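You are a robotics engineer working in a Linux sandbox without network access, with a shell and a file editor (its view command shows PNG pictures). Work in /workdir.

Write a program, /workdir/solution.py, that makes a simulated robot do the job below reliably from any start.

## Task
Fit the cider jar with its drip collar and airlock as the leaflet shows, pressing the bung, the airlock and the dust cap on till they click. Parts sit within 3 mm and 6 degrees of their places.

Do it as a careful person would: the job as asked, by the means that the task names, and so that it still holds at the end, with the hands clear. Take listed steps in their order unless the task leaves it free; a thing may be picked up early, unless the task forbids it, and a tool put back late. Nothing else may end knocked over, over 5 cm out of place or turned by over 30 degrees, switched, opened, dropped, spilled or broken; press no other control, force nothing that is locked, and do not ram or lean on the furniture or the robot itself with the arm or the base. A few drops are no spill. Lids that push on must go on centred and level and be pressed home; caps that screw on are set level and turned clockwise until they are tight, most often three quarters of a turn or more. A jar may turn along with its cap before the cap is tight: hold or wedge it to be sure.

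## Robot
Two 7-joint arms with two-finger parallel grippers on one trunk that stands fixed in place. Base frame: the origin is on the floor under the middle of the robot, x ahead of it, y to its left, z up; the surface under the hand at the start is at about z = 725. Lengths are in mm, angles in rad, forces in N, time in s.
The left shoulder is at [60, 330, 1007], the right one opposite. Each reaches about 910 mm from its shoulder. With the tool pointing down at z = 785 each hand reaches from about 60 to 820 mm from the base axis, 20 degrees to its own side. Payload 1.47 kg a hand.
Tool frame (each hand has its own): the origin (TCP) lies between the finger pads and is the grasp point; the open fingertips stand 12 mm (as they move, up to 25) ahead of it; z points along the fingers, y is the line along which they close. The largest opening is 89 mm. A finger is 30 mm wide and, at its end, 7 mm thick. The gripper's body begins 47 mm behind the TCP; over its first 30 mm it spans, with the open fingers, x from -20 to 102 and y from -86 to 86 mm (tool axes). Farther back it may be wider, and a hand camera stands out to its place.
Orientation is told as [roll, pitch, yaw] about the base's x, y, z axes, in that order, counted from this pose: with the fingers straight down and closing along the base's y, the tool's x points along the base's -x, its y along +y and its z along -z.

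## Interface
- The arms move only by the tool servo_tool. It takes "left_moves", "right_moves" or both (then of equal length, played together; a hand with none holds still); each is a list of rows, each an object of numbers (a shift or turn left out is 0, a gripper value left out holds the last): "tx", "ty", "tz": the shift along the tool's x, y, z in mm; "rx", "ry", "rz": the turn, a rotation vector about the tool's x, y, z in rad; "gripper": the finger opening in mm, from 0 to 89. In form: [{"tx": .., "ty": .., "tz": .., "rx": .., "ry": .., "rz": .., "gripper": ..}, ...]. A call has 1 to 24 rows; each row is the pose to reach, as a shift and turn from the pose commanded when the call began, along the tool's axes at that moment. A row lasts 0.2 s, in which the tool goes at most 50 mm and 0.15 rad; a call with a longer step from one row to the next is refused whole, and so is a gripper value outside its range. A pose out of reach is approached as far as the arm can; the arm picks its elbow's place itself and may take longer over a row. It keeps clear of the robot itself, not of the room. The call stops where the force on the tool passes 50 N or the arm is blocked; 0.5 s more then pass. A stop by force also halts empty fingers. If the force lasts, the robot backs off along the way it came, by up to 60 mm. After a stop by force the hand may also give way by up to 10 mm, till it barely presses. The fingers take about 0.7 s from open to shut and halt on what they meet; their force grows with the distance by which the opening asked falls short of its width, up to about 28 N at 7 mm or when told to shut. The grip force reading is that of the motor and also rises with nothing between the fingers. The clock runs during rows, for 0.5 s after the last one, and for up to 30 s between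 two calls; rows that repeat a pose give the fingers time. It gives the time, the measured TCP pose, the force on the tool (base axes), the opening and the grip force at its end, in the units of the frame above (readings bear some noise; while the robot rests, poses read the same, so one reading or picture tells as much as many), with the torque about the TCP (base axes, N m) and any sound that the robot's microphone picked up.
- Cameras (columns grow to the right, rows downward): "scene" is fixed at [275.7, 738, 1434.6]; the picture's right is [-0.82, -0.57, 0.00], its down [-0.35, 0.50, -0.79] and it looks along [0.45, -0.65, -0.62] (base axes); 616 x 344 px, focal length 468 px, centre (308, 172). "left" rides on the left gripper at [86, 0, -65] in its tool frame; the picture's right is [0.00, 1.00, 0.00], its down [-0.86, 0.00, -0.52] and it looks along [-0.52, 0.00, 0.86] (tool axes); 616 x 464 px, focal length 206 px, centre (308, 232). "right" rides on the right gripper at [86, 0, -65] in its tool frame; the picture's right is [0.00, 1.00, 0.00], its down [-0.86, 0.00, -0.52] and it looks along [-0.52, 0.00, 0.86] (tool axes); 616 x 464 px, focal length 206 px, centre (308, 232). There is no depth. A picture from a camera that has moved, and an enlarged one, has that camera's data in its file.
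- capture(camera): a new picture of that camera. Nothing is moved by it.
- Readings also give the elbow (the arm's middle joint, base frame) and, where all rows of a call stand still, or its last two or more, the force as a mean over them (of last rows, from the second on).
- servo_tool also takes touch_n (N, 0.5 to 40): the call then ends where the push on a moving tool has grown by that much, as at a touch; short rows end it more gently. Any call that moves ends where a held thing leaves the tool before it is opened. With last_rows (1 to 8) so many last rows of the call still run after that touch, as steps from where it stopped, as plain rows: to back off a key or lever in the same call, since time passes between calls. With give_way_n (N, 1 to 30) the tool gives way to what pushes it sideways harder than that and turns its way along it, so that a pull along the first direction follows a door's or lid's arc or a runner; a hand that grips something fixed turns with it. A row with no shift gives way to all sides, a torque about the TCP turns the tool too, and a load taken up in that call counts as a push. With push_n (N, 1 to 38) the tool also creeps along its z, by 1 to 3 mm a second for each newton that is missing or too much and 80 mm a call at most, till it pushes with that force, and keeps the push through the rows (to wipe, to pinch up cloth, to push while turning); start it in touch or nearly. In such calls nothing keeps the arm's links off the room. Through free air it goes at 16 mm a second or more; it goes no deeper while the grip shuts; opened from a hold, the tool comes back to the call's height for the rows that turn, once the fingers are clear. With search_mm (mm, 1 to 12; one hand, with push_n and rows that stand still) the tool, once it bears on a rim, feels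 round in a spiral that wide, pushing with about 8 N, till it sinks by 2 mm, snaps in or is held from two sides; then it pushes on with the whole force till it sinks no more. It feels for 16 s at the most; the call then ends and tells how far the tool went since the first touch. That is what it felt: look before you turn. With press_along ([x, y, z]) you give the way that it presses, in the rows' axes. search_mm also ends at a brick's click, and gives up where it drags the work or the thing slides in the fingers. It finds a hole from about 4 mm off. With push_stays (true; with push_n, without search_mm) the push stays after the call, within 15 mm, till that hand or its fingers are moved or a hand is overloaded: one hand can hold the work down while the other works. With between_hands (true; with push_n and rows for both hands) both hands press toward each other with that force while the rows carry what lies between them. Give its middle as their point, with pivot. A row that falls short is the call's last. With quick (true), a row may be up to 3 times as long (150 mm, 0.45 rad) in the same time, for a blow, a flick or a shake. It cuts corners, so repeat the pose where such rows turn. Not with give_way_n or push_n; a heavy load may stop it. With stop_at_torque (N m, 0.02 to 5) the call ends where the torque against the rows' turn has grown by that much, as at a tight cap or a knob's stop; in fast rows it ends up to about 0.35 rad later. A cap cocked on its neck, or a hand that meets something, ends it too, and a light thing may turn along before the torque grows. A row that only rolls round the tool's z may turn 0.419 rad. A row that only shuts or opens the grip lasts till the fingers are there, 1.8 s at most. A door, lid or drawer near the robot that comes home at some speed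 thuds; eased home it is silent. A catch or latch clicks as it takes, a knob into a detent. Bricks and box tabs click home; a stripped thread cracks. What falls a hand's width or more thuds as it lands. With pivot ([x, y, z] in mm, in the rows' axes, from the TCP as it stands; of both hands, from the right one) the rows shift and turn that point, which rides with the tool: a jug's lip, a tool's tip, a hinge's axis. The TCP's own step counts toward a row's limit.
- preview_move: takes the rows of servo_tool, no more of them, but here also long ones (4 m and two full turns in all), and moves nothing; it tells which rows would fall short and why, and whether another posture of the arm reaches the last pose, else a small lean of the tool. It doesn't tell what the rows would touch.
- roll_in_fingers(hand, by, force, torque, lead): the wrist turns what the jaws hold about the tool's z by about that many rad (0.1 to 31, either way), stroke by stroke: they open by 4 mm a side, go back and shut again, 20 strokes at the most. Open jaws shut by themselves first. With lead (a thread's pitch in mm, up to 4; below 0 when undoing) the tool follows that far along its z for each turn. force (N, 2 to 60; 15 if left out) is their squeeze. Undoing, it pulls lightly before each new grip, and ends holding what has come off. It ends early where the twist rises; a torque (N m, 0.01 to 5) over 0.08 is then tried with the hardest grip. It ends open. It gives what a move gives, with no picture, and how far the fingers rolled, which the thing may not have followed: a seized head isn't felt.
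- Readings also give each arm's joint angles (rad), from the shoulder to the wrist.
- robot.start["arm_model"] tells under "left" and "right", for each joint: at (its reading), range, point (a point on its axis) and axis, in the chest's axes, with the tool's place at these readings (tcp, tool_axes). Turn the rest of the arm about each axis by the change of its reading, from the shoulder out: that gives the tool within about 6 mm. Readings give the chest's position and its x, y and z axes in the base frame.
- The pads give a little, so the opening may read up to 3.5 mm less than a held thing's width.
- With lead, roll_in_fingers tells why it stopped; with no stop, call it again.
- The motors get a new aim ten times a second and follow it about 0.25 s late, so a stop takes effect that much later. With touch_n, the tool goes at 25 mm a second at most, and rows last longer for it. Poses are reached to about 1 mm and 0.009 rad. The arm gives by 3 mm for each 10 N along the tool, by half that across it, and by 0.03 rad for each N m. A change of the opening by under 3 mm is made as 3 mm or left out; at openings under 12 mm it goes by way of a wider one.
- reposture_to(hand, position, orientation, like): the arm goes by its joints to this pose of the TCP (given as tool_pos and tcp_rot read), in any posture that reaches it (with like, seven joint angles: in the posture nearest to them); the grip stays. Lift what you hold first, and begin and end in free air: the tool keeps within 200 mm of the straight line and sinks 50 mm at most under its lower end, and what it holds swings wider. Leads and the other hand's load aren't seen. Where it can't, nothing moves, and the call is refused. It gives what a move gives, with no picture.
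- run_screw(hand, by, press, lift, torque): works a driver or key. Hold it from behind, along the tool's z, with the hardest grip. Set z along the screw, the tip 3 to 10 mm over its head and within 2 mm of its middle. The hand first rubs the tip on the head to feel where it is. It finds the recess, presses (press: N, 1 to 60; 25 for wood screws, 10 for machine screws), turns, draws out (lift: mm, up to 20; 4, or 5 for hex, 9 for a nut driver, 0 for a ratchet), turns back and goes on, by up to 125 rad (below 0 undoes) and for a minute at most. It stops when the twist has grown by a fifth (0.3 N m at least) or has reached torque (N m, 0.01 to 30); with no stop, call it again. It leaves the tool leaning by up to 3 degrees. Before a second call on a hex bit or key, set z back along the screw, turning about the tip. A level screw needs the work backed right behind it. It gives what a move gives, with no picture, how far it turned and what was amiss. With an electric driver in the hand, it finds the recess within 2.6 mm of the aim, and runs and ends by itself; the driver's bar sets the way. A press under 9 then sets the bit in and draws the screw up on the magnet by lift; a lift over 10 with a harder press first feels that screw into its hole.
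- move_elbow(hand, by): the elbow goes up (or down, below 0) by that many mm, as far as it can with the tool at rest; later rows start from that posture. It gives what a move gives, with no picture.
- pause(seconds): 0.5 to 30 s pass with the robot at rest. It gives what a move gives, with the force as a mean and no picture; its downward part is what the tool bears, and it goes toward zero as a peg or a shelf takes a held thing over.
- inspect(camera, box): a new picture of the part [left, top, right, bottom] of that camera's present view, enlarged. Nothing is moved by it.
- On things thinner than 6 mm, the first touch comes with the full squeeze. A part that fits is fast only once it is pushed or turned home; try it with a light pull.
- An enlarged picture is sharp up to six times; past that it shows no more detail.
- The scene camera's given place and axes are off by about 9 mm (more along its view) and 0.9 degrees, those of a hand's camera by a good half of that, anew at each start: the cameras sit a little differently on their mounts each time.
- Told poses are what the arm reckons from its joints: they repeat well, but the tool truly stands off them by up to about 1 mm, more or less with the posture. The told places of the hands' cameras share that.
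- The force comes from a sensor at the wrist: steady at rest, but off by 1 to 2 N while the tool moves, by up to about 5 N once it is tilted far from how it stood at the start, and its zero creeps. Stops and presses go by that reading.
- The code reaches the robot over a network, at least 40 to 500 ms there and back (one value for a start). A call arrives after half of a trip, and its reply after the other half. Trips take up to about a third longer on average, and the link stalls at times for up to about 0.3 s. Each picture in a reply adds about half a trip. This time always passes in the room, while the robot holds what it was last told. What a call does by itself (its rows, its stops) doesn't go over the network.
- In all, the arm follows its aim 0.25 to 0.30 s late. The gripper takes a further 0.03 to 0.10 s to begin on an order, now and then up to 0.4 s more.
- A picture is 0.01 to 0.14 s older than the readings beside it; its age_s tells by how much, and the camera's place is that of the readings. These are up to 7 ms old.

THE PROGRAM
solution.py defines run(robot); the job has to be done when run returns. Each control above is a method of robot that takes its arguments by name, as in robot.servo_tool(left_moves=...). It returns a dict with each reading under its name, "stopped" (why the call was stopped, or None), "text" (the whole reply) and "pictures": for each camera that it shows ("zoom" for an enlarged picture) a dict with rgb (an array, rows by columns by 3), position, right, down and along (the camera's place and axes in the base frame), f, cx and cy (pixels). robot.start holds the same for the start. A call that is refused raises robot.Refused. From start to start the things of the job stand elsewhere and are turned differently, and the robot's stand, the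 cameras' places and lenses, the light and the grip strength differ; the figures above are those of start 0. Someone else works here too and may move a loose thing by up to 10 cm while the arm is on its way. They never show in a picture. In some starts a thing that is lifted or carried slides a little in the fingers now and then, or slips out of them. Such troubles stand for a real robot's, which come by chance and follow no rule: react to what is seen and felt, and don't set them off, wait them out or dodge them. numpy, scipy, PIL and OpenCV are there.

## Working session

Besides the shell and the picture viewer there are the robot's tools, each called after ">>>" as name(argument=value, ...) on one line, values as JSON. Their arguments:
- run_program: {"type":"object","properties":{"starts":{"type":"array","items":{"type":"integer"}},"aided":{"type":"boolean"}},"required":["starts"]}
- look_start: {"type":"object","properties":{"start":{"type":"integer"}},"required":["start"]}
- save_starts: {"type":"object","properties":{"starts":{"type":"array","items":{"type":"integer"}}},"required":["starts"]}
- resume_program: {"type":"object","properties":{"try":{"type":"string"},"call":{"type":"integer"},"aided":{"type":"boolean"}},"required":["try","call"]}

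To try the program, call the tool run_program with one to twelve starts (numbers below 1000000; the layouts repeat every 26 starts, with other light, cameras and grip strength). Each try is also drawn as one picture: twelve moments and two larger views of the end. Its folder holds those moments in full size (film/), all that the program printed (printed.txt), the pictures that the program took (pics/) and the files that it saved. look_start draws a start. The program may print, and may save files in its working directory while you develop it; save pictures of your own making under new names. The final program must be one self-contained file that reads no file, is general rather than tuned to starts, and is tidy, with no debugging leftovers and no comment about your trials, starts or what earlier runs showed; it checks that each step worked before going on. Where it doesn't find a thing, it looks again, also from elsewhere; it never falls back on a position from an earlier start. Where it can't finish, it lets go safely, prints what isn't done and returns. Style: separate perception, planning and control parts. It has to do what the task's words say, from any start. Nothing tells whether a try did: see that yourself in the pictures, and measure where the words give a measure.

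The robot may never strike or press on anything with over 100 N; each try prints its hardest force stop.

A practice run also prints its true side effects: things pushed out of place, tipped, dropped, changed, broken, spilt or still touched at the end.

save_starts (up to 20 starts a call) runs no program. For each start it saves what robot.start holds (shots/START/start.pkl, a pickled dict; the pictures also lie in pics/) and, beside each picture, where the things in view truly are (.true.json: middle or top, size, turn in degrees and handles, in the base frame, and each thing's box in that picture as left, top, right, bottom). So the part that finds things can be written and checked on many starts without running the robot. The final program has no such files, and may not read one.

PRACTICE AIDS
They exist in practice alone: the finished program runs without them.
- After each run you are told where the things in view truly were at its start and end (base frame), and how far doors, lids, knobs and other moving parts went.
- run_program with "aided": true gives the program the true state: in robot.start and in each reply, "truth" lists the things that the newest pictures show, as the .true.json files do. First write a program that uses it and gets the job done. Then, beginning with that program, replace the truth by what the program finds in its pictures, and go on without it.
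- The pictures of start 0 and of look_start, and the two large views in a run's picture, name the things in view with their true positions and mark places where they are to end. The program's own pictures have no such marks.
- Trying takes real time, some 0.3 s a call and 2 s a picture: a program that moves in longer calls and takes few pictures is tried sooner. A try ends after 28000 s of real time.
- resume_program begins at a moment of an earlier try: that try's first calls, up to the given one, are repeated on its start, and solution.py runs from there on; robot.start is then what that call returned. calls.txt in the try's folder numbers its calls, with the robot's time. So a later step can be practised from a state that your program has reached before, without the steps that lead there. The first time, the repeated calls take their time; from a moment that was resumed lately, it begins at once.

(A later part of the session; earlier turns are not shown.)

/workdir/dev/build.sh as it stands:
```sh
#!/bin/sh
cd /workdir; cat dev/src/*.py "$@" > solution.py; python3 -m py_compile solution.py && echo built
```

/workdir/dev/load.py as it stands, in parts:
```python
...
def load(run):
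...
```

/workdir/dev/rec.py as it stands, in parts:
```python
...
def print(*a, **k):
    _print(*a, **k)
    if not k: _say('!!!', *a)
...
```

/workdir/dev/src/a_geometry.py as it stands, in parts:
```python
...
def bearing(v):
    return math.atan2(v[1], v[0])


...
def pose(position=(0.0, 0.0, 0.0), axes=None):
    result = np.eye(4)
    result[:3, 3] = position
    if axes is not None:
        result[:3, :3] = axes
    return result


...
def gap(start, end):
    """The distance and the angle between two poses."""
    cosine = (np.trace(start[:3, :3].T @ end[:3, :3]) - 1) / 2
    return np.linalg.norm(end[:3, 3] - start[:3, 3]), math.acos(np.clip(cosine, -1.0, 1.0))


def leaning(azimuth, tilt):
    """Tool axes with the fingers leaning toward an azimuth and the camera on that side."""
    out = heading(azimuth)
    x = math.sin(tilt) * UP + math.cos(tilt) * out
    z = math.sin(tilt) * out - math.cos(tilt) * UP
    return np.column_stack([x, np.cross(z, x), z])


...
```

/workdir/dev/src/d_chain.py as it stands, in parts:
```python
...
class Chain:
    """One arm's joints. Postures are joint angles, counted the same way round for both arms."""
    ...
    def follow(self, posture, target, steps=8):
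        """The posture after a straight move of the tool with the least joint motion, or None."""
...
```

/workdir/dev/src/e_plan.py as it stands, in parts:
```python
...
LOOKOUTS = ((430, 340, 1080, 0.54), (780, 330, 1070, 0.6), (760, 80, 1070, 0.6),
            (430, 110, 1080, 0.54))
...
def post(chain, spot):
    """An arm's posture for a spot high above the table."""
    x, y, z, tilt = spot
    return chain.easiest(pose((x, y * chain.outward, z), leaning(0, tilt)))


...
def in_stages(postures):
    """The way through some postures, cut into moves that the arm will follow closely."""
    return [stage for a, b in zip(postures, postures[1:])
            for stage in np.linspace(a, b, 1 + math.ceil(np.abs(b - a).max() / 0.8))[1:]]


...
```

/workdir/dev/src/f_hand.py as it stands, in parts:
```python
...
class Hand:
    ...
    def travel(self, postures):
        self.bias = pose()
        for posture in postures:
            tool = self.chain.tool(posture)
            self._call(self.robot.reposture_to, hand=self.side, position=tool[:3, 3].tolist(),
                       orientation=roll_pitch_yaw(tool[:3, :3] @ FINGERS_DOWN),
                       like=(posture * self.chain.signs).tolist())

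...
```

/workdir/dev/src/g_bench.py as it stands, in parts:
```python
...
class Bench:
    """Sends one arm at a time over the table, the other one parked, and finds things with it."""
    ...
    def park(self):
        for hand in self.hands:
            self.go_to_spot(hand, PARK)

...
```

View /workdir/runs/037_start66/film.png

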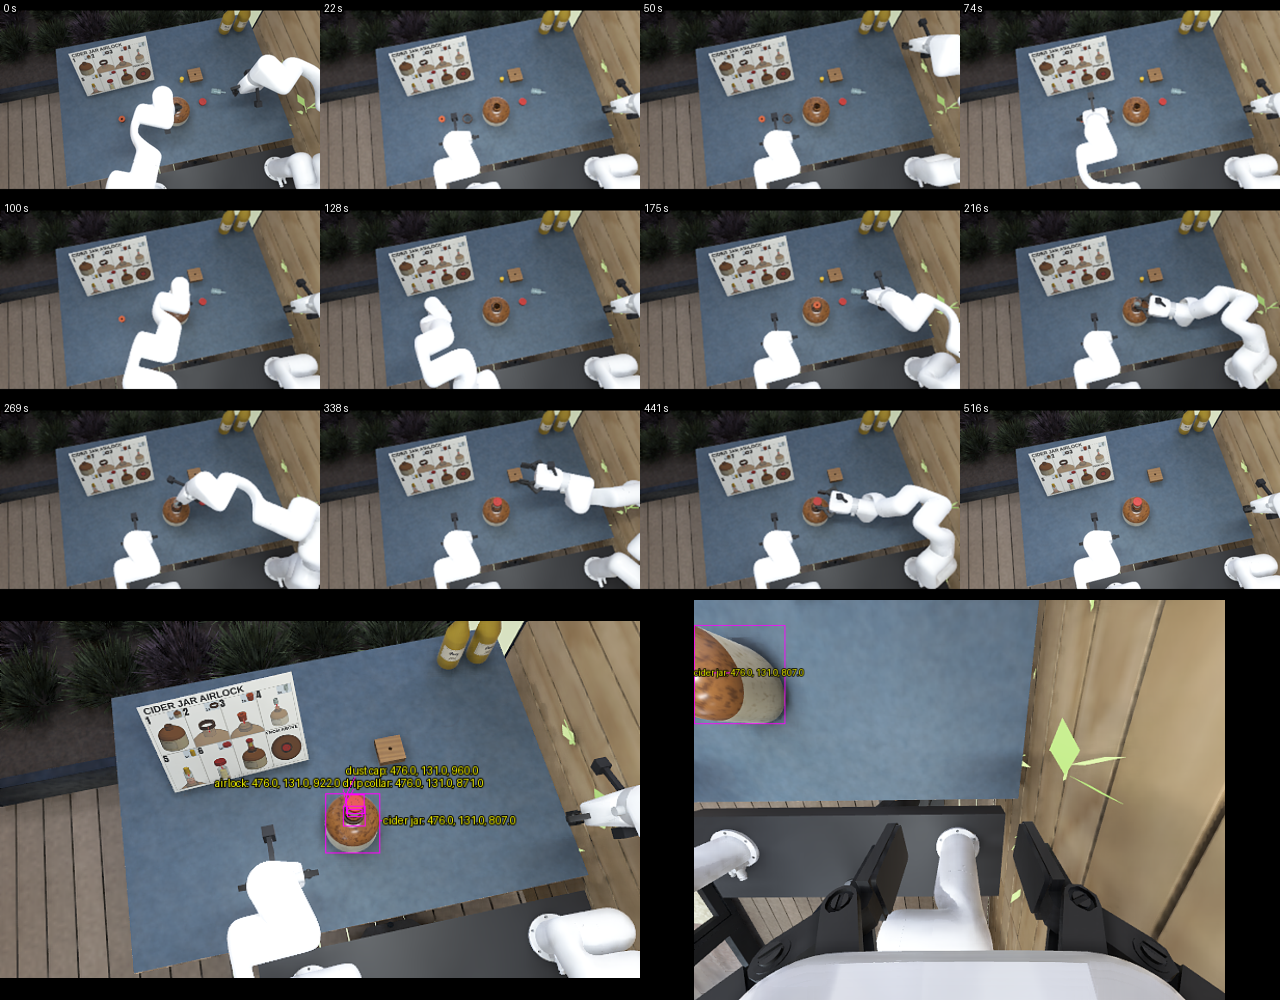

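```bash
cd /workdir; cat > dev/t24.py <<'E'
import pickle,glob,sys,numpy as np
np.set_printoptions(precision=2,suppress=True,linewidth=190)
tot=0;neg=[]
for d in sorted(sum((glob.glob('runs/'+p) for p in sys.argv[1:]),[])):
    try: L=pickle.load(open(d+'/calls.pkl','rb'))
    except Exception: continue
    prev=L[0][2]
    for i,(n,k,r) in enumerate(L):
        if n=='reposture_to' and 'like' in k:
            s=k['hand'];q=np.array(r[s+'_joint angles']);l=np.array(k['like']);e=q-l;tot+=1
            if abs(l[1])<0.3: e[0]=e[0]+e[2];e[2]=0
            bad=np.abs(e).max()>0.15
            if bad: print(d,i,s,'from',np.array(prev[s+'_joint angles']),'like',l,'got',q,np.array(k['position']),np.array(k['orientation']))
            if l[5]<-0.8: neg.append((round(l[5],2),round(l[6],2),round(l[4],2),s[0],int(bad)))
        if 'time_s' in r: prev=r
print(tot,sorted(set(neg)))
E
python3 dev/t24.py '029*' '03*'; python3 - <<'E'
import pickle
L=pickle.load(open('/workdir/runs/037_start66/calls.pkl','rb'))
print(L[275][2]['text'][:900]); print(L[275][1]); print(L[276][1]);print([ (i,L[i][2]['time_s']) for i in range(272,277)])
E
```

```text
runs/029_start3 100 left from [-0.19  0.52  0.23  1.95 -0.18 -0.1   0.17] like [-0.42  0.15  0.62  2.38 -0.51 -0.14  0.31] got [-0.41  0.14  0.66  2.4  -0.26 -0.15  0.09] [608.06 155.56 940.53] [-0.    0.78  2.75]
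runs/036_start10 161 right from [ 0.56  0.39 -0.06  1.86 -0.15 -0.33  0.12] like [ 0.72  0.84 -0.    1.68 -0.09 -0.95  0.05] got [ 1.42  1.35 -1.31  1.66 -0.03 -0.99  1.25] [ 621.82  185.51 1006.5 ] [2.36 1.57 0.  ]
runs/036_start10 324 right from [ 0.74  0.59  0.01  1.81  0.03 -0.57 -0.23] like [ 0.7   0.84  0.    1.67 -0.1  -0.95  0.05] got [ 1.4   1.35 -1.31  1.65 -0.03 -1.    1.24] [ 624.69  183.47 1006.5 ] [2.36 1.57 0.  ]
runs/036_start7 1341 left from [ 0.28  0.49  0.15  1.94 -0.52 -0.49  0.17] like [ 0.19  0.48  0.17  2.21 -0.7  -1.16  0.23] got [ 0.59  0.49 -0.29  2.18 -0.68 -1.26  0.41] [ 559.71  -23.65 1046.5 ] [-2.16  1.57  0.  ]
runs/036_start7 1534 right from [-0.03 -0.79 -0.    2.58  0.02  0.82 -0.04] like [-0.06 -0.19  0.06  2.01 -0.03  0.75 -0.  ] got [-0.04 -0.41  0.02  2.21  0.    0.8  -0.03] [ 605.2  -334.37 1127.41] [ 0.04  0.57 -3.11]
runs/037_start66 219 right from [ 0.58  0.4   0.09  2.01 -0.43 -0.43  0.15] like [ 0.45  0.46  0.14  2.24 -0.66 -1.17  0.22] got [ 2.5  -1.17 -1.47  2.43 -0.04 -0.66 -1.04] [ 469.41  120.16 1046.5 ] [ 1.55  1.57 -0.42]
runs/037_start66 220 right from [ 2.5  -1.17 -1.47  2.43 -0.04 -0.66 -1.04] like [ 1.87 -1.12 -1.1   2.43 -0.03 -0.12 -0.79] got [ 2.19 -1.13 -1.25  2.4   0.   -0.37 -0.93] [ 505.15  -52.99 1231.08] [-1.68  1.46  2.61]
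runs/037_start66 275 right from [ 0.55  0.45  0.1   1.99 -0.5  -0.51  0.18] like [ 0.44  0.46  0.15  2.23 -0.67 -1.17  0.22] got [ 1.03  0.53 -0.55  2.19 -0.63 -1.32  0.5 ] [ 470.9   119.69 1046.5 ] [ 1.56  1.57 -0.41]
runs/037_start69 147 left from [0.42 0.56 0.03 1.75 0.22 0.28 1.39] like [ 0.52  0.33  0.05  2.16  0.17 -0.26  0.67] got [ 0.55  0.33 -0.02  2.15  0.02 -0.26  0.81] [627.56   0.5  953.13] [ 0.76  0.57 -2.61]
runs/037_start71 135 right from [ 0.58  0.58 -0.02  1.81  0.07 -0.04  0.43] like [ 0.92  0.91 -0.05  1.45  0.14 -0.79 -0.06] got [ 1.49  1.38 -1.39  1.48 -0.04 -0.75  1.34] [ 592.84  273.97 1030.08] [-0.83  1.57  3.09]
6554 [(np.float64(-1.31), np.float64(-0.14), np.float64(0.82), 'l', 0), (np.float64(-1.31), np.float64(0.05), np.float64(-0.68), 'l', 0), (np.float64(-1.3), np.float64(-0.15), np.float64(0.35), 'r', 0), (np.float64(-1.27), np.float64(-0.01), np.float64(0.43), 'l', 0), (np.float64(-1.27), np.float64(0.12), np.float64(-0.63), 'r', 0), (np.float64(-1.25), np.float64(-0.23), np.float64(0.84), 'l', 0), (np.float64(-1.25), np.float64(-0.08), np.float64(0.33), 'r', 0), (np.float64(-1.24), np.float64(-0.04), np.float64(0.43), 'l', 0), (np.float64(-1.24), np.float64(0.06), np.float64(-0.17), 'l', 0), (np.float64(-1.24), np.float64(0.08), np.float64(-0.32), 'l', 0), (np.float64(-1.24), np.float64(0.14), np.float64(-0.7), 'l', 0), (np.float64(-1.24), np.float64(0.15), np.float64(-0.64), 'r', 0), (np.float64(-1.23), np.float64(0.06), np.float64(-0.16), 'l', 0), (np.float64(-1.23), np.float64(0.15), np.float64(-0.68), 'l', 0), (np.float64(-1.23), np.float64(0.16), np.float64(-0.7), 'l', 0), (np.float64(-1.22), np.float64(0.16), np.float64(-0.64), 'r', 0), (np.float64(-1.21), np.float64(0.18), np.float64(-0.7), 'l', 0), (np.float64(-1.2), np.float64(-0.11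), np.float64(0.33), 'r', 0), (np.float64(-1.2), np.float64(0.19), np.float64(-0.65), 'r', 0), (np.float64(-1.19), np.float64(-0.2), np.float64(0.37), 'r', 0), (np.float64(-1.19), np.float64(-0.07), np.float64(0.44), 'l', 0), (np.float64(-1.18), np.float64(0.06), np.float64(-0.15), 'l', 0), (np.float64(-1.17), np.float64(0.22), np.float64(-0.67), 'r', 1), (np.float64(-1.17), np.float64(0.22), np.float64(-0.66), 'r', 1), (np.float64(-1.16), np.float64(-0.11), np.float64(0.48), 'l', 0), (np.float64(-1.16), np.float64(0.06), np.float64(-0.18), 'r', 0), (np.float64(-1.16), np.float64(0.07), np.float64(-0.18), 'l', 0), (np.float64(-1.16), np.float64(0.23), np.float64(-0.7), 'l', 1), (np.float64(-1.15), np.float64(-0.1), np.float64(0.45), 'l', 0), (np.float64(-1.15), np.float64(0.07), np.float64(-0.16), 'l', 0), (np.float64(-1.15), np.float64(0.12), np.float64(-0.33), 'l', 0), (np.float64(-1.12), np.float64(0.06), np.float64(-0.13), 'r', 0), (np.float64(-1.12), np.float64(0.16), np.float64(-0.65), 'l', 0), (np.float64(-1.11), np.float64(-0.13), np.float64(0.46), 'l', 0), (np.float64(-1.08), np.float64(-0.16), np.float64(0.36), 'r', 0), (np.float64(-1.08), np.float64(0.08), np.float64(-0.19), 'r', 0), (np.float64(-1.05), np.float64(0.08), np.float64(-0.26), 'l', 0), (np.float64(-1.03), np.float64(-0.07), np.float64(0.19), 'l', 0), (np.float64(-1.02), np.float64(-0.03), np.float64(0.04), 'r', 0), (np.float64(-1.02), np.float64(0.07), np.float64(-0.22), 'l', 0), (np.float64(-1.0), np.float64(0.28), np.float64(-0.75), 'l', 0), (np.float64(-0.96), np.float64(0.08), np.float64(-0.22), 'l', 0), (np.float64(-0.96), np.float64(0.08), np.float64(-0.15), 'r', 0), (np.float64(-0.96), np.float64(0.29), np.float64(-0.75), 'l', 0), (np.float64(-0.95), np.float64(0.05), np.float64(-0.1), 'r',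 0), (np.float64(-0.95), np.float64(0.05), np.float64(-0.1), 'r', 1), (np.float64(-0.95), np.float64(0.05), np.float64(-0.09), 'r', 1), (np.float64(-0.95), np.float64(0.13), np.float64(-0.22), 'l', 0), (np.float64(-0.95), np.float64(1.3), np.float64(-0.23), 'r', 0), (np.float64(-0.94), np.float64(-0.05), np.float64(0.11), 'l', 0), (np.float64(-0.93), np.float64(0.03), np.float64(-0.09), 'r', 0), (np.float64(-0.92), np.float64(-0.05), np.float64(0.08), 'l', 0), (np.float64(-0.91), np.float64(-0.06), np.float64(0.09), 'l', 0), (np.float64(-0.91), np.float64(0.09), np.float64(-0.22), 'l', 0), (np.float64(-0.9), np.float64(0.13), np.float64(-0.32), 'l', 0), (np.float64(-0.89), np.float64(-0.1), np.float64(0.22), 'l', 0), (np.float64(-0.89), np.float64(-0.04), np.float64(0.07), 'r', 0), (np.float64(-0.89), np.float64(0.13), np.float64(-0.31), 'l', 0), (np.float64(-0.88), np.float64(-0.09), np.float64(0.22), 'l', 0), (np.float64(-0.88), np.float64(-0.05), np.float64(0.05), 'r', 0), (np.float64(-0.88), np.float64(-0.05), np.float64(0.09), 'l', 0), (np.float64(-0.88), np.float64(0.69), np.float64(-0.17), 'r', 0), (np.float64(-0.87), np.float64(0.11), np.float64(-0.25), 'l', 0), (np.float64(-0.87), np.float64(0.2), np.float64(0.04), 'l', 0), (np.float64(-0.86), np.float64(-0.06), np.float64(0.11), 'l', 0), (np.float64(-0.86), np.float64(0.22), np.float64(-0.03), 'l', 0), (np.float64(-0.85), np.float64(-0.07), np.float64(0.07), 'r', 0), (np.float64(-0.85), np.float64(-0.05), np.float64(0.14), 'r', 0), (np.float64(-0.83), np.float64(-0.08), np.float64(0.14), 'r', 0), (np.float64(-0.83), np.float64(-0.06), np.float64(0.14), 'r', 0), (np.float64(-0.83), np.float64(0.13), np.float64(-0.25), 'l', 0), (np.float64(-0.82), np.float64(-0.21), np.float64(-0.01), 'r', 0), (np.float64(-0.82),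 np.float64(-0.08), np.float64(0.11), 'l', 0), (np.float64(-0.82), np.float64(-0.05), np.float64(0.06), 'r', 0), (np.float64(-0.82), np.float64(0.21), np.float64(0.01), 'r', 0), (np.float64(-0.82), np.float64(0.22), np.float64(-0.04), 'l', 0), (np.float64(-0.81), np.float64(-0.2), np.float64(-0.05), 'l', 0), (np.float64(-0.81), np.float64(-0.06), np.float64(0.12), 'l', 0), (np.float64(-0.81), np.float64(0.07), np.float64(-0.11), 'r', 0), (np.float64(-0.81), np.float64(0.12), np.float64(-0.25), 'l', 0), (np.float64(-0.8), np.float64(0.22), np.float64(-0.05), 'l', 0)]
time_s: 424.3
left_tool_pos: [300.5, 339.7, 1109.9]
left_tcp_rot: [0.0, 0.199, -3.141]
left_contact_force: [1.0, -1.0, 0.6]
left_wrist_torque: [0.11, 0.16, 0.03]
left_gripper_width: 69.6
left_grip_force: 0.1
left_joint angles: [-0.037, -0.972, -0.007, 2.412, 0.002, 1.501, -0.04]
left_elbow: [-152.0, 322.9, 1215.9]
right_tool_pos: [471.8, 119.0, 1047.4]
right_tcp_rot: [-0.234, 1.571, -2.194]
right_contact_force: [-0.1, -0.7, 0.2]
right_wrist_torque: [-0.05, -0.02, -0.01]
right_gripper_width: 70.0
right_grip_force: 0.0
right_joint angles: [1.033, 0.529, -0.548, 2.187, -0.628, -1.321, 0.501]
right_elbow: [179.0, -183.9, 1237.0]
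chest position: [-0.1, 0.0, 1007.0]
chest axes: [[1.0, 0.0, 0.0], [0.0, 1.0, 0.0], [0.0, 0.0, 1.0]]
hardest press of base, trunk or arm so far: 39 N
stops so far: 2
{'hand': 'right', 'position': [470.89850099635277, 119.69058489157234, 1046.499999999207], 'orientation': [1.5571531195101405, 1.570796326789911, -0.4063422890013006], 'like': [0.4393078578777661, 0.46133833400987595, 0.1451618084725994, 2.2334253349631648, -0.6685279285807382, -1.1693436850267953, 0.2208807269085321]}
{'hand': 'right', 'position': [470.89850103948504, 119.69058490425427, 1006.5000000008508], 'orientation': [1.3802541694236277, 1.570796326793847, -0.5832412390739881], 'like': [0.45407973578542393, 0.5713507365224542, 0.140205592441939, 2.223273865720283, -0.6436019692658032, -1.2414898516139625, 0.14605645054399688]}
[(272, 418.4), (273, 420.1), (274, 421.7), (275, 424.3), (276, 426.7)]
```

```bash
cd /workdir; python3 - <<'E'
import pickle,glob,sys,numpy as np
np.set_printoptions(precision=2,suppress=True,linewidth=190)
rows=[]
for d in sorted(glob.glob('runs/029*')+glob.glob('runs/03*')):
    try: L=pickle.load(open(d+'/calls.pkl','rb'))
    except Exception: continue
    prev=L[0][2]
    for i,(n,k,r) in enumerate(L):
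        if n=='reposture_to' and 'like' in k and k['orientation'][1]>1.4:
            s=k['hand'];q=np.array(r[s+'_joint angles']);l=np.array(k['like']);e=q-l
            if abs(l[1])<0.3: e[0]=e[0]+e[2];e[2]=0
            rows.append((round(np.pi/2-k['orientation'][1],4),round(float(np.abs(e).max()),2),prev[s+'_tcp_rot'][1],round(float(np.abs(l-prev[s+'_joint angles']).max()),2),d[5:],i,l,round(r['time_s']-prev['time_s'],1)))
        if 'time_s' in r: prev=r
for r in sorted(rows,key=lambda r:r[:2]): print(*r)
E
```

```text
0.0 0.01 1.539 0.75 036_start7 183 [ 0.99  0.44 -0.21  2.3   0.45 -1.15 -0.1 ] 1.6
0.0 0.01 1.569 0.46 036_start7 1342 [ 0.21  0.59  0.17  2.2  -0.68 -1.23  0.15] 1.3
0.0 0.01 1.571 0.69 037_start66 276 [ 0.45  0.57  0.14  2.22 -0.64 -1.24  0.15] 2.4
0.0 0.01 1.562 0.04 037_start66 286 [ 0.45  0.57  0.14  2.22 -0.64 -1.24  0.15] 0.9
0.0 0.02 1.466 0.62 036_start10 344 [ 0.7   0.67  0.01  1.7  -0.11 -0.81  0.07] 1.6
0.0 0.02 1.571 0.12 036_start7 184 [ 0.97  0.55 -0.2   2.28  0.43 -1.24 -0.04] 0.9
0.0 0.02 1.571 0.07 037_start71 172 [ 0.92  0.97 -0.05  1.43  0.14 -0.83 -0.06] 1.0
0.0 0.03 1.571 0.17 036_start10 345 [ 0.7   0.84  0.    1.67 -0.1  -0.95  0.05] 1.2
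0.0 0.47 1.168 0.66 036_start7 1341 [ 0.19  0.48  0.17  2.21 -0.7  -1.16  0.23] 1.7
0.0 0.69 1.168 0.66 037_start66 275 [ 0.44  0.46  0.15  2.23 -0.67 -1.17  0.22] 2.6
0.0 1.31 1.227 0.62 036_start10 161 [ 0.72  0.84 -0.    1.68 -0.09 -0.95  0.05] 2.5
0.0 1.31 1.246 0.38 036_start10 324 [ 0.7   0.84  0.    1.67 -0.1  -0.95  0.05] 2.6
0.0 2.05 1.126 0.74 037_start66 219 [ 0.45  0.46  0.14  2.24 -0.66 -1.17  0.22] 4.0
0.0017 0.0 1.571 0.12 036_start7 206 [ 1.01  0.46 -0.19  2.27  0.48 -1.16 -0.11] 0.9
0.0017 0.01 1.571 0.2 036_start10 342 [ 1.39  1.18 -1.36  1.62 -0.23 -0.95  1.3 ] 1.1
0.0017 0.02 0.843 0.62 029_start6 132 [ 0.8   0.61  0.02  2.04 -0.19 -1.08  0.08] 2.3
0.0017 0.02 1.571 0.1 029_start6 133 [ 0.8   0.71  0.02  2.01 -0.18 -1.16  0.06] 0.9
0.0018 0.01 0.794 0.69 037_start72 170 [-0.14  0.54 -0.01  2.17 -0.16 -1.15  0.07] 1.7
0.0018 0.01 1.571 0.11 037_start72 171 [-0.14  0.65 -0.01  2.14 -0.16 -1.23  0.06] 1.0
0.0023 0.04 1.036 0.67 037_start70 128 [ 0.76  0.41 -0.05  2.21  0.36 -1.08 -0.16] 1.7
0.0023 0.04 1.571 0.22 037_start70 129 [ 0.74  0.63 -0.05  2.18  0.33 -1.25 -0.08] 1.1
0.0026 0.0 1.571 0.12 037_start66 129 [ 0.46  0.62  0.14  2.21 -0.63 -1.27  0.12] 1.1
0.0026 0.01 0.964 0.66 037_start66 128 [ 0.45  0.51  0.15  2.23 -0.65 -1.2   0.19] 1.7
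0.0032 0.0 1.569 0.09 036_start10 349 [ 0.68  0.82  0.04  1.68 -0.09 -0.93  0.03] 1.1
0.0037 0.0 1.571 0.09 037_start68 166 [ 0.62  0.91  0.03  1.52  0.07 -0.85 -0.07] 1.6
0.0038 0.0 1.567 0.09 037_start71 203 [ 0.9   0.93 -0.01  1.46  0.14 -0.83 -0.08] 1.6
0.0039 0.01 1.566 1.39 037_start71 136 [ 0.91  1.   -0.04  1.42  0.14 -0.85 -0.05] 2.5
0.0039 1.4 0.677 0.76 037_start71 135 [ 0.92  0.91 -0.05  1.45  0.14 -0.79 -0.06] 2.5
0.0042 0.0 1.567 0.12 037_start70 151 [ 0.73  0.54 -0.03  2.21  0.33 -1.2  -0.11] 1.8
0.0055 0.0 1.566 0.12 029_start7 148 [ 0.98  0.48 -0.2   2.29  0.44 -1.19 -0.07] 1.5
0.0058 0.01 0.683 0.74 029_start7 124 [ 0.99  0.38 -0.2   2.29  0.46 -1.11 -0.13] 1.6
0.0058 0.02 1.568 0.23 029_start7 125 [ 0.96  0.61 -0.19  2.26  0.43 -1.27 -0.01] 1.0
0.0064 0.0 1.566 0.12 037_start66 153 [ 0.44  0.53  0.16  2.24 -0.64 -1.22  0.16] 1.9
0.0067 0.01 1.03 0.6 037_start68 135 [ 0.62  0.87  0.02  1.52  0.06 -0.82 -0.05] 1.5
0.0067 0.01 1.564 0.09 037_start68 136 [ 0.62  0.96  0.02  1.49  0.05 -0.88 -0.05] 1.1
0.0068 0.02 1.562 0.13 029_start10 132 [-0.27  0.56  0.23  2.36 -0.68 -1.31  0.05] 1.0
0.0068 0.03 0.976 0.61 029_start10 131 [-0.29  0.43  0.24  2.38 -0.7  -1.24  0.14] 1.6
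0.0076 0.01 1.566 0.34 029_start2 135 [ 0.23  0.65 -0.01  2.15 -0.17 -1.24  0.06] 1.4
0.0076 0.05 0.983 0.62 029_start2 134 [ 0.22  0.31 -0.01  2.19 -0.22 -0.95  0.13] 1.7
0.0093 0.0 1.564 0.11 037_start72 197 [-0.15  0.57  0.01  2.17 -0.15 -1.18  0.06] 1.8
0.0093 0.04 1.056 0.66 029_start8 128 [ 0.67  0.53 -0.01  2.   -0.15 -0.96  0.08] 1.5
0.0093 0.04 1.566 0.19 029_start8 129 [ 0.67  0.73 -0.01  1.96 -0.13 -1.12  0.06] 1.2
0.0095 0.01 0.759 0.67 036_start10 130 [ 0.74  0.46 -0.17  2.31  0.84 -1.25 -0.23] 1.6
0.0095 0.01 1.564 0.12 036_start10 131 [ 0.73  0.57 -0.16  2.3   0.82 -1.31 -0.14] 1.0
0.0132 0.0 1.559 0.11 029_start2 159 [ 0.21  0.54  0.01  2.18 -0.18 -1.16  0.07] 1.5
0.0137 0.0 1.557 0.12 029_start10 154 [-0.26  0.4   0.22  2.39 -0.7  -1.23  0.16] 1.6
0.024 0.0 1.546 0.11 036_start7 1351 [ 0.17  0.53  0.2   2.21 -0.7  -1.21  0.18] 1.5
0.038 0.01 0.754 0.7 036_start7 156 [ 0.46  0.43  0.02  2.31 -0.33 -1.15  0.12] 1.6
0.038 0.02 1.531 0.12 036_start7 157 [ 0.47  0.55  0.02  2.29 -0.32 -1.24  0.08] 0.9
0.1057 0.06 1.571 0.69 036_start10 343 [ 1.04  0.93 -0.67  1.66 -0.17 -0.88  0.69] 1.7
0.1107 0.32 1.48 0.63 037_start66 220 [ 1.87 -1.12 -1.1   2.43 -0.03 -0.12 -0.79] 2.9
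0.1199 0.02 1.444 0.47 037_start66 221 [ 2.15 -0.82 -1.15  1.94  0.12 -0.02 -0.74] 3.4
0.1264 0.03 1.449 0.46 037_start66 222 [ 2.12 -0.5  -1.06  1.47  0.23  0.33 -0.54] 2.2
```

```bash
cd /workdir; cat > dev/exp7.py <<'E'


def run(robot):
    np.set_printoptions(precision=2, suppress=True, linewidth=190)
    bench = Bench(robot); bench.park(); hand = bench.hands[1]; ch = hand.chain
    cases = [([0.55, 0.45, 0.1, 1.99, -0.5, -0.51, 0.18], [0.4393078578777661, 0.46133833400987595, 0.1451618084725994, 2.2334253349631648, -0.6685279285807382, -1.1693436850267953, 0.2208807269085321]),
             ([0.58, 0.58, -0.02, 1.81, 0.07, -0.04, 0.43], [0.92, 0.91, -0.05, 1.45, 0.14, -0.79, -0.06]),
             ([0.56, 0.39, -0.06, 1.86, -0.15, -0.33, 0.12], [0.72, 0.84, -0., 1.68, -0.09, -0.95, 0.05])]
    hand.travel(in_stages([hand.posture, post(ch, LOOKOUTS[3])]))
    for a, b in cases:
        a, b = np.array(a) * ch.signs, np.array(b) * ch.signs
        tool = ch.tool(b); az = bearing(tool[:3, 2])
        for off, n in ((0, 1), (0.002, 1), (0.01, 1), (0.04, 1), (-0.04, 1), (0, 2), (0, 4)):
            goal = ch.follow(b, pose(tool[:3, 3], leaning(az, math.pi / 2 - off)))
            try:
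                hand.travel(np.linspace(hand.posture, a, 2 + int(np.abs(hand.posture - a).max() / 0.4))[1:])
                hand.travel(np.linspace(a, goal, n + 1)[1:])
                print(off, n, goal, hand.posture, 'dev %.2f' % np.abs(goal - hand.posture).max())
            except Setback as e: print(off, n, e)
E
dev/build.sh dev/exp7.py
```

```text
built
```

>>> run_program(starts=[66], aided=true)

```text
start 66: the program ran to its end; ended at 189 s after 114 calls; force stops 1, the hardest at 50 N; side effects: none; picture: runs/038_start66/film.png
truly, at the start (base frame, mm): cider jar middle [476.0, 131.0, 807.0], turned 151.0 degrees; drip collar middle [481.0, 299.0, 733.0], turned 105.0 degrees; float middle [676.0, 48.0, 745.0], turned -24.0 degrees; bung middle [504.0, 443.0, 742.0], turned 8.0 degrees; airlock middle [553.0, -151.0, 743.0], turned -110.0 degrees; dust cap middle [515.0, -43.0, 732.0], turned 53.0 degrees; airlock holder middle [690.0, -40.0, 739.0], turned -90.0 degrees
truly, at the end (base frame, mm): cider jar middle [579.0, 27.0, 807.0], turned 177.0 degrees; drip collar middle [481.0, 299.0, 733.0], turned 105.0 degrees; float middle [676.0, 48.0, 745.0], turned -24.0 degrees; bung middle [504.0, 443.0, 742.0], turned 8.0 degrees; airlock middle [553.0, -151.0, 743.0], turned -110.0 degrees; dust cap middle [514.0, -47.0, 732.0], turned 48.0 degrees; leaflet middle [802.0, 425.0, 858.0], turned -87.0 degrees; airlock holder middle [690.0, -40.0, 739.0], turned -90.0 degrees
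0 1 [ 0.44  0.46  0.15  2.23 -0.67 -1.17  0.22] [ 1.04  0.53 -0.54  2.19 -0.61 -1.32  0.49] dev 0.69
0.002 1 [ 0.44  0.46  0.14  2.23 -0.67 -1.17  0.22] [ 1.04  0.53 -0.54  2.2  -0.62 -1.32  0.49] dev 0.69
0.01 1 [ 0.44  0.45  0.14  2.24 -0.67 -1.16  0.23] [ 1.03  0.52 -0.53  2.2  -0.62 -1.31  0.48] dev 0.67
0.04 1 [ 0.44  0.43  0.14  2.24 -0.69 -1.12  0.25] [ 0.45  0.43  0.12  2.24 -0.69 -1.12  0.25] dev 0.02
-0.04 1 stopped (right hand): the arm was blocked (forearm on something outside); the commanded pose is now the measured one
0 2 [ 0.44  0.46  0.15  2.23 -0.67 -1.17  0.22] [ 0.43  0.46  0.16  2.24 -0.66 -1.16  0.21] dev 0.01
0 4 [ 0.44  0.46  0.15  2.23 -0.67 -1.17  0.22] [ 0.46  0.46  0.13  2.24 -0.66 -1.17  0.23] dev 0.02
0 1 [ 0.92  0.91 -0.05  1.45  0.14 -0.79 -0.06] [ 1.5   1.38 -1.4   1.48 -0.04 -0.75  1.34] dev 1.40
0.002 1 [ 0.92  0.91 -0.05  1.45  0.14 -0.79 -0.06] [ 1.49  1.38 -1.39  1.47 -0.05 -0.75  1.34] dev 1.40
0.01 1 [ 0.92  0.9  -0.05  1.46  0.14 -0.78 -0.06] [ 1.49  1.37 -1.39  1.48 -0.06 -0.75  1.35] dev 1.41
0.04 1 [ 0.92  0.88 -0.05  1.47  0.15 -0.74 -0.06] [ 1.49  1.34 -1.38  1.47 -0.13 -0.73  1.37] dev 1.43
-0.04 1 [ 0.92  0.94 -0.05  1.42  0.14 -0.83 -0.06] [ 1.49  1.42 -1.41  1.47  0.05 -0.76  1.32] dev 1.37
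0 2 [ 0.92  0.91 -0.05  1.45  0.14 -0.79 -0.06] [ 0.92  0.91 -0.04  1.45  0.14 -0.79 -0.06] dev 0.01
0 4 [ 0.92  0.91 -0.05  1.45  0.14 -0.79 -0.06] [ 0.94  0.91 -0.08  1.45  0.14 -0.79 -0.04] dev 0.03
0 1 [ 0.72  0.84  0.    1.68 -0.09 -0.95  0.05] [ 1.42  1.35 -1.32  1.66 -0.04 -1.    1.25] dev 1.32
0.002 1 [ 0.72  0.84  0.    1.68 -0.09 -0.95  0.05] [ 1.42  1.34 -1.31  1.66 -0.04 -0.99  1.25] dev 1.31
0.01 1 [ 0.72  0.83  0.    1.69 -0.09 -0.94  0.05] [ 1.42  1.34 -1.32  1.66 -0.05 -0.99  1.26] dev 1.32
0.04 1 [ 0.72  0.81  0.    1.7  -0.09 -0.9   0.06] [ 0.04  1.21  1.19  1.71  0.03 -0.87 -1.08] dev 1.19
-0.04 1 [ 0.72  0.87  0.    1.65 -0.09 -1.    0.05] [-0.12  0.94  1.09  1.68  3.02  0.66  2.45] dev 3.10
0 2 stopped (right hand): the force on the tool passed its limit at 50 N (the readings are from after the stop); the commanded pose is now the measured one
0 4 [ 0.72  0.84  0.    1.68 -0.09 -0.95  0.05] [ 0.69  0.84  0.04  1.68 -0.1  -0.95  0.02] dev 0.04
```

```bash
cd /workdir; cat > dev/t25.py <<'E'
exec(open('/workdir/dev/lib.py').read())
rows=[]
for d in sorted(glob.glob('runs/029*')+glob.glob('runs/03[67]*')):
    L=pickle.load(open(d+'/calls.pkl','rb'));prev=L[0][2]
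    ch={s:Chain(prev['arm_model'][s],prev['chest position']) for s in('left','right')}
    for i,(n,k,r) in enumerate(L):
        if n=='reposture_to' and not r['stopped'] or (n=='reposture_to' and i==219):
            s=k['hand'];c=ch[s];q=np.array(r[s+'_joint angles']);l=np.array(k['like']);e=q-l;p=np.array(prev[s+'_joint angles'])
            if abs(l[1])<0.3: e[0]=e[0]+e[2];e[2]=0
            T=c.tool(np.linspace(p,l,21)*c.signs);P=T[:,:3,3]
            sag=min(P[0,2],P[-1,2])-P[:,2].min();dev=np.linalg.norm(P-np.linspace(P[0],P[-1],21),axis=1).max()
            rows.append((np.abs(e).max(),sag,dev,gap(T[0],T[-1])[1],gap(T[0],T[-1])[0],np.abs(l-p).max(),l[5],p[5],d[5:],i))
        if 'time_s' in r: prev=r
A=np.array([r[:8] for r in rows])
print('bad');
for r in rows:
    if r[0]>0.3: print(np.array(r[:8]),*r[8:])
print('largest sags')
for j in np.argsort(-A[:,1])[:25]: print(A[j],*rows[j][8:])
print(np.percentile(A[A[:,0]<0.3],[50,90,99,100],axis=0))
E
python3 dev/t25.py
```

```text
bad
[  1.31   0.    16.42   0.42 178.79   0.62  -0.95  -0.33] 036_start10 161
[ 1.31  0.    5.28  0.32 30.4   0.38 -0.95 -0.57] 036_start10 324
[  0.47   0.     8.99   0.47 114.87   0.66  -1.16  -0.49] 036_start7 1341
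[  2.05   0.    11.57   0.52 103.45   0.74  -1.17  -0.43] 037_start66 219
[  0.69   0.     8.75   0.47 107.37   0.66  -1.17  -0.51] 037_start66 275
[  1.4    0.    31.64   0.98 265.72   0.76  -0.79  -0.04] 037_start71 135
largest sags
[ 0.01 66.44 95.08  0.   39.93  1.39 -0.85 -0.75] 037_start71 136
[  0.01   7.66  37.09   0.71 370.65   0.78   0.69   1.46] 036_start7 1760
[  0.02   7.47  37.32   0.72 372.38   0.78   0.69   1.47] 036_start7 2599
[ 0.    7.44 10.37  0.9  91.05  0.75  1.26  1.71] 037_start64 137
[  0.01   7.39  37.06   0.71 370.7    0.78   0.69   1.46] 036_start7 2325
[  0.02   7.2   36.96   0.84 367.78   0.79   0.69   1.47] 036_start7 2482
[  0.01   7.16  37.19   0.71 372.67   0.77   0.69   1.46] 036_start7 2233
[  0.02   7.12  37.05   0.84 368.95   0.78   0.69   1.46] 036_start7 2062
[  0.02   7.11  37.32   0.71 372.37   0.78   0.69   1.47] 036_start7 1988
[  0.01   7.02  36.86   0.83 368.06   0.78   0.69   1.46] 036_start7 1604
[ 0.01  7.   14.31  0.65 87.53  0.56  1.25  1.66] 037_start64 198
[  0.01   6.98  36.97   0.84 367.76   0.78   0.69   1.47] 036_start7 2365
[  0.01   6.97  36.93   0.83 367.38   0.78   0.69   1.47] 036_start7 2405
[  0.01   6.84  36.74   0.83 366.82   0.78   0.69   1.46] 036_start7 1877
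[  0.01   6.8   37.     0.84 368.     0.78   0.69   1.47] 036_start7 2193
[  0.01   6.79  37.07   0.83 368.15   0.78   0.69   1.47] 036_start7 2559
[  0.01   6.75  36.95   0.84 368.84   0.78   0.69   1.46] 036_start7 2156
[  0.01   6.75  36.83   0.83 366.49   0.78   0.69   1.47] 036_start7 1564
[  0.02   6.75  36.84   0.84 367.99   0.78   0.69   1.46] 036_start7 2273
[  0.02   6.74  36.85   0.83 368.05   0.78   0.69   1.46] 036_start7 2713
[  0.02   6.74  36.74   0.83 366.89   0.78   0.69   1.46] 036_start7 1914
[  0.02   6.72  37.32   0.71 372.35   0.77   0.69   1.46] 036_start7 2116
[  0.01   6.71  36.88   0.84 367.71   0.78   0.69   1.46] 036_start7 1718
[  0.02   6.65  36.97   0.84 367.5    0.78   0.69   1.47] 036_start7 2676
[  0.     6.65  36.93   0.84 368.28   0.78   0.69   1.47] 036_start7 1837
[[  0.01   0.    11.87   0.19 170.59   0.57   0.85   0.85]
 [  0.03   0.    18.3    0.43 251.11   0.71   1.5    1.5 ]
 [  0.05   2.38  31.86   1.02 326.     0.79   1.52   1.55]
 [  0.25  66.44  95.08   1.37 565.24   1.39   2.19   2.17]]
```

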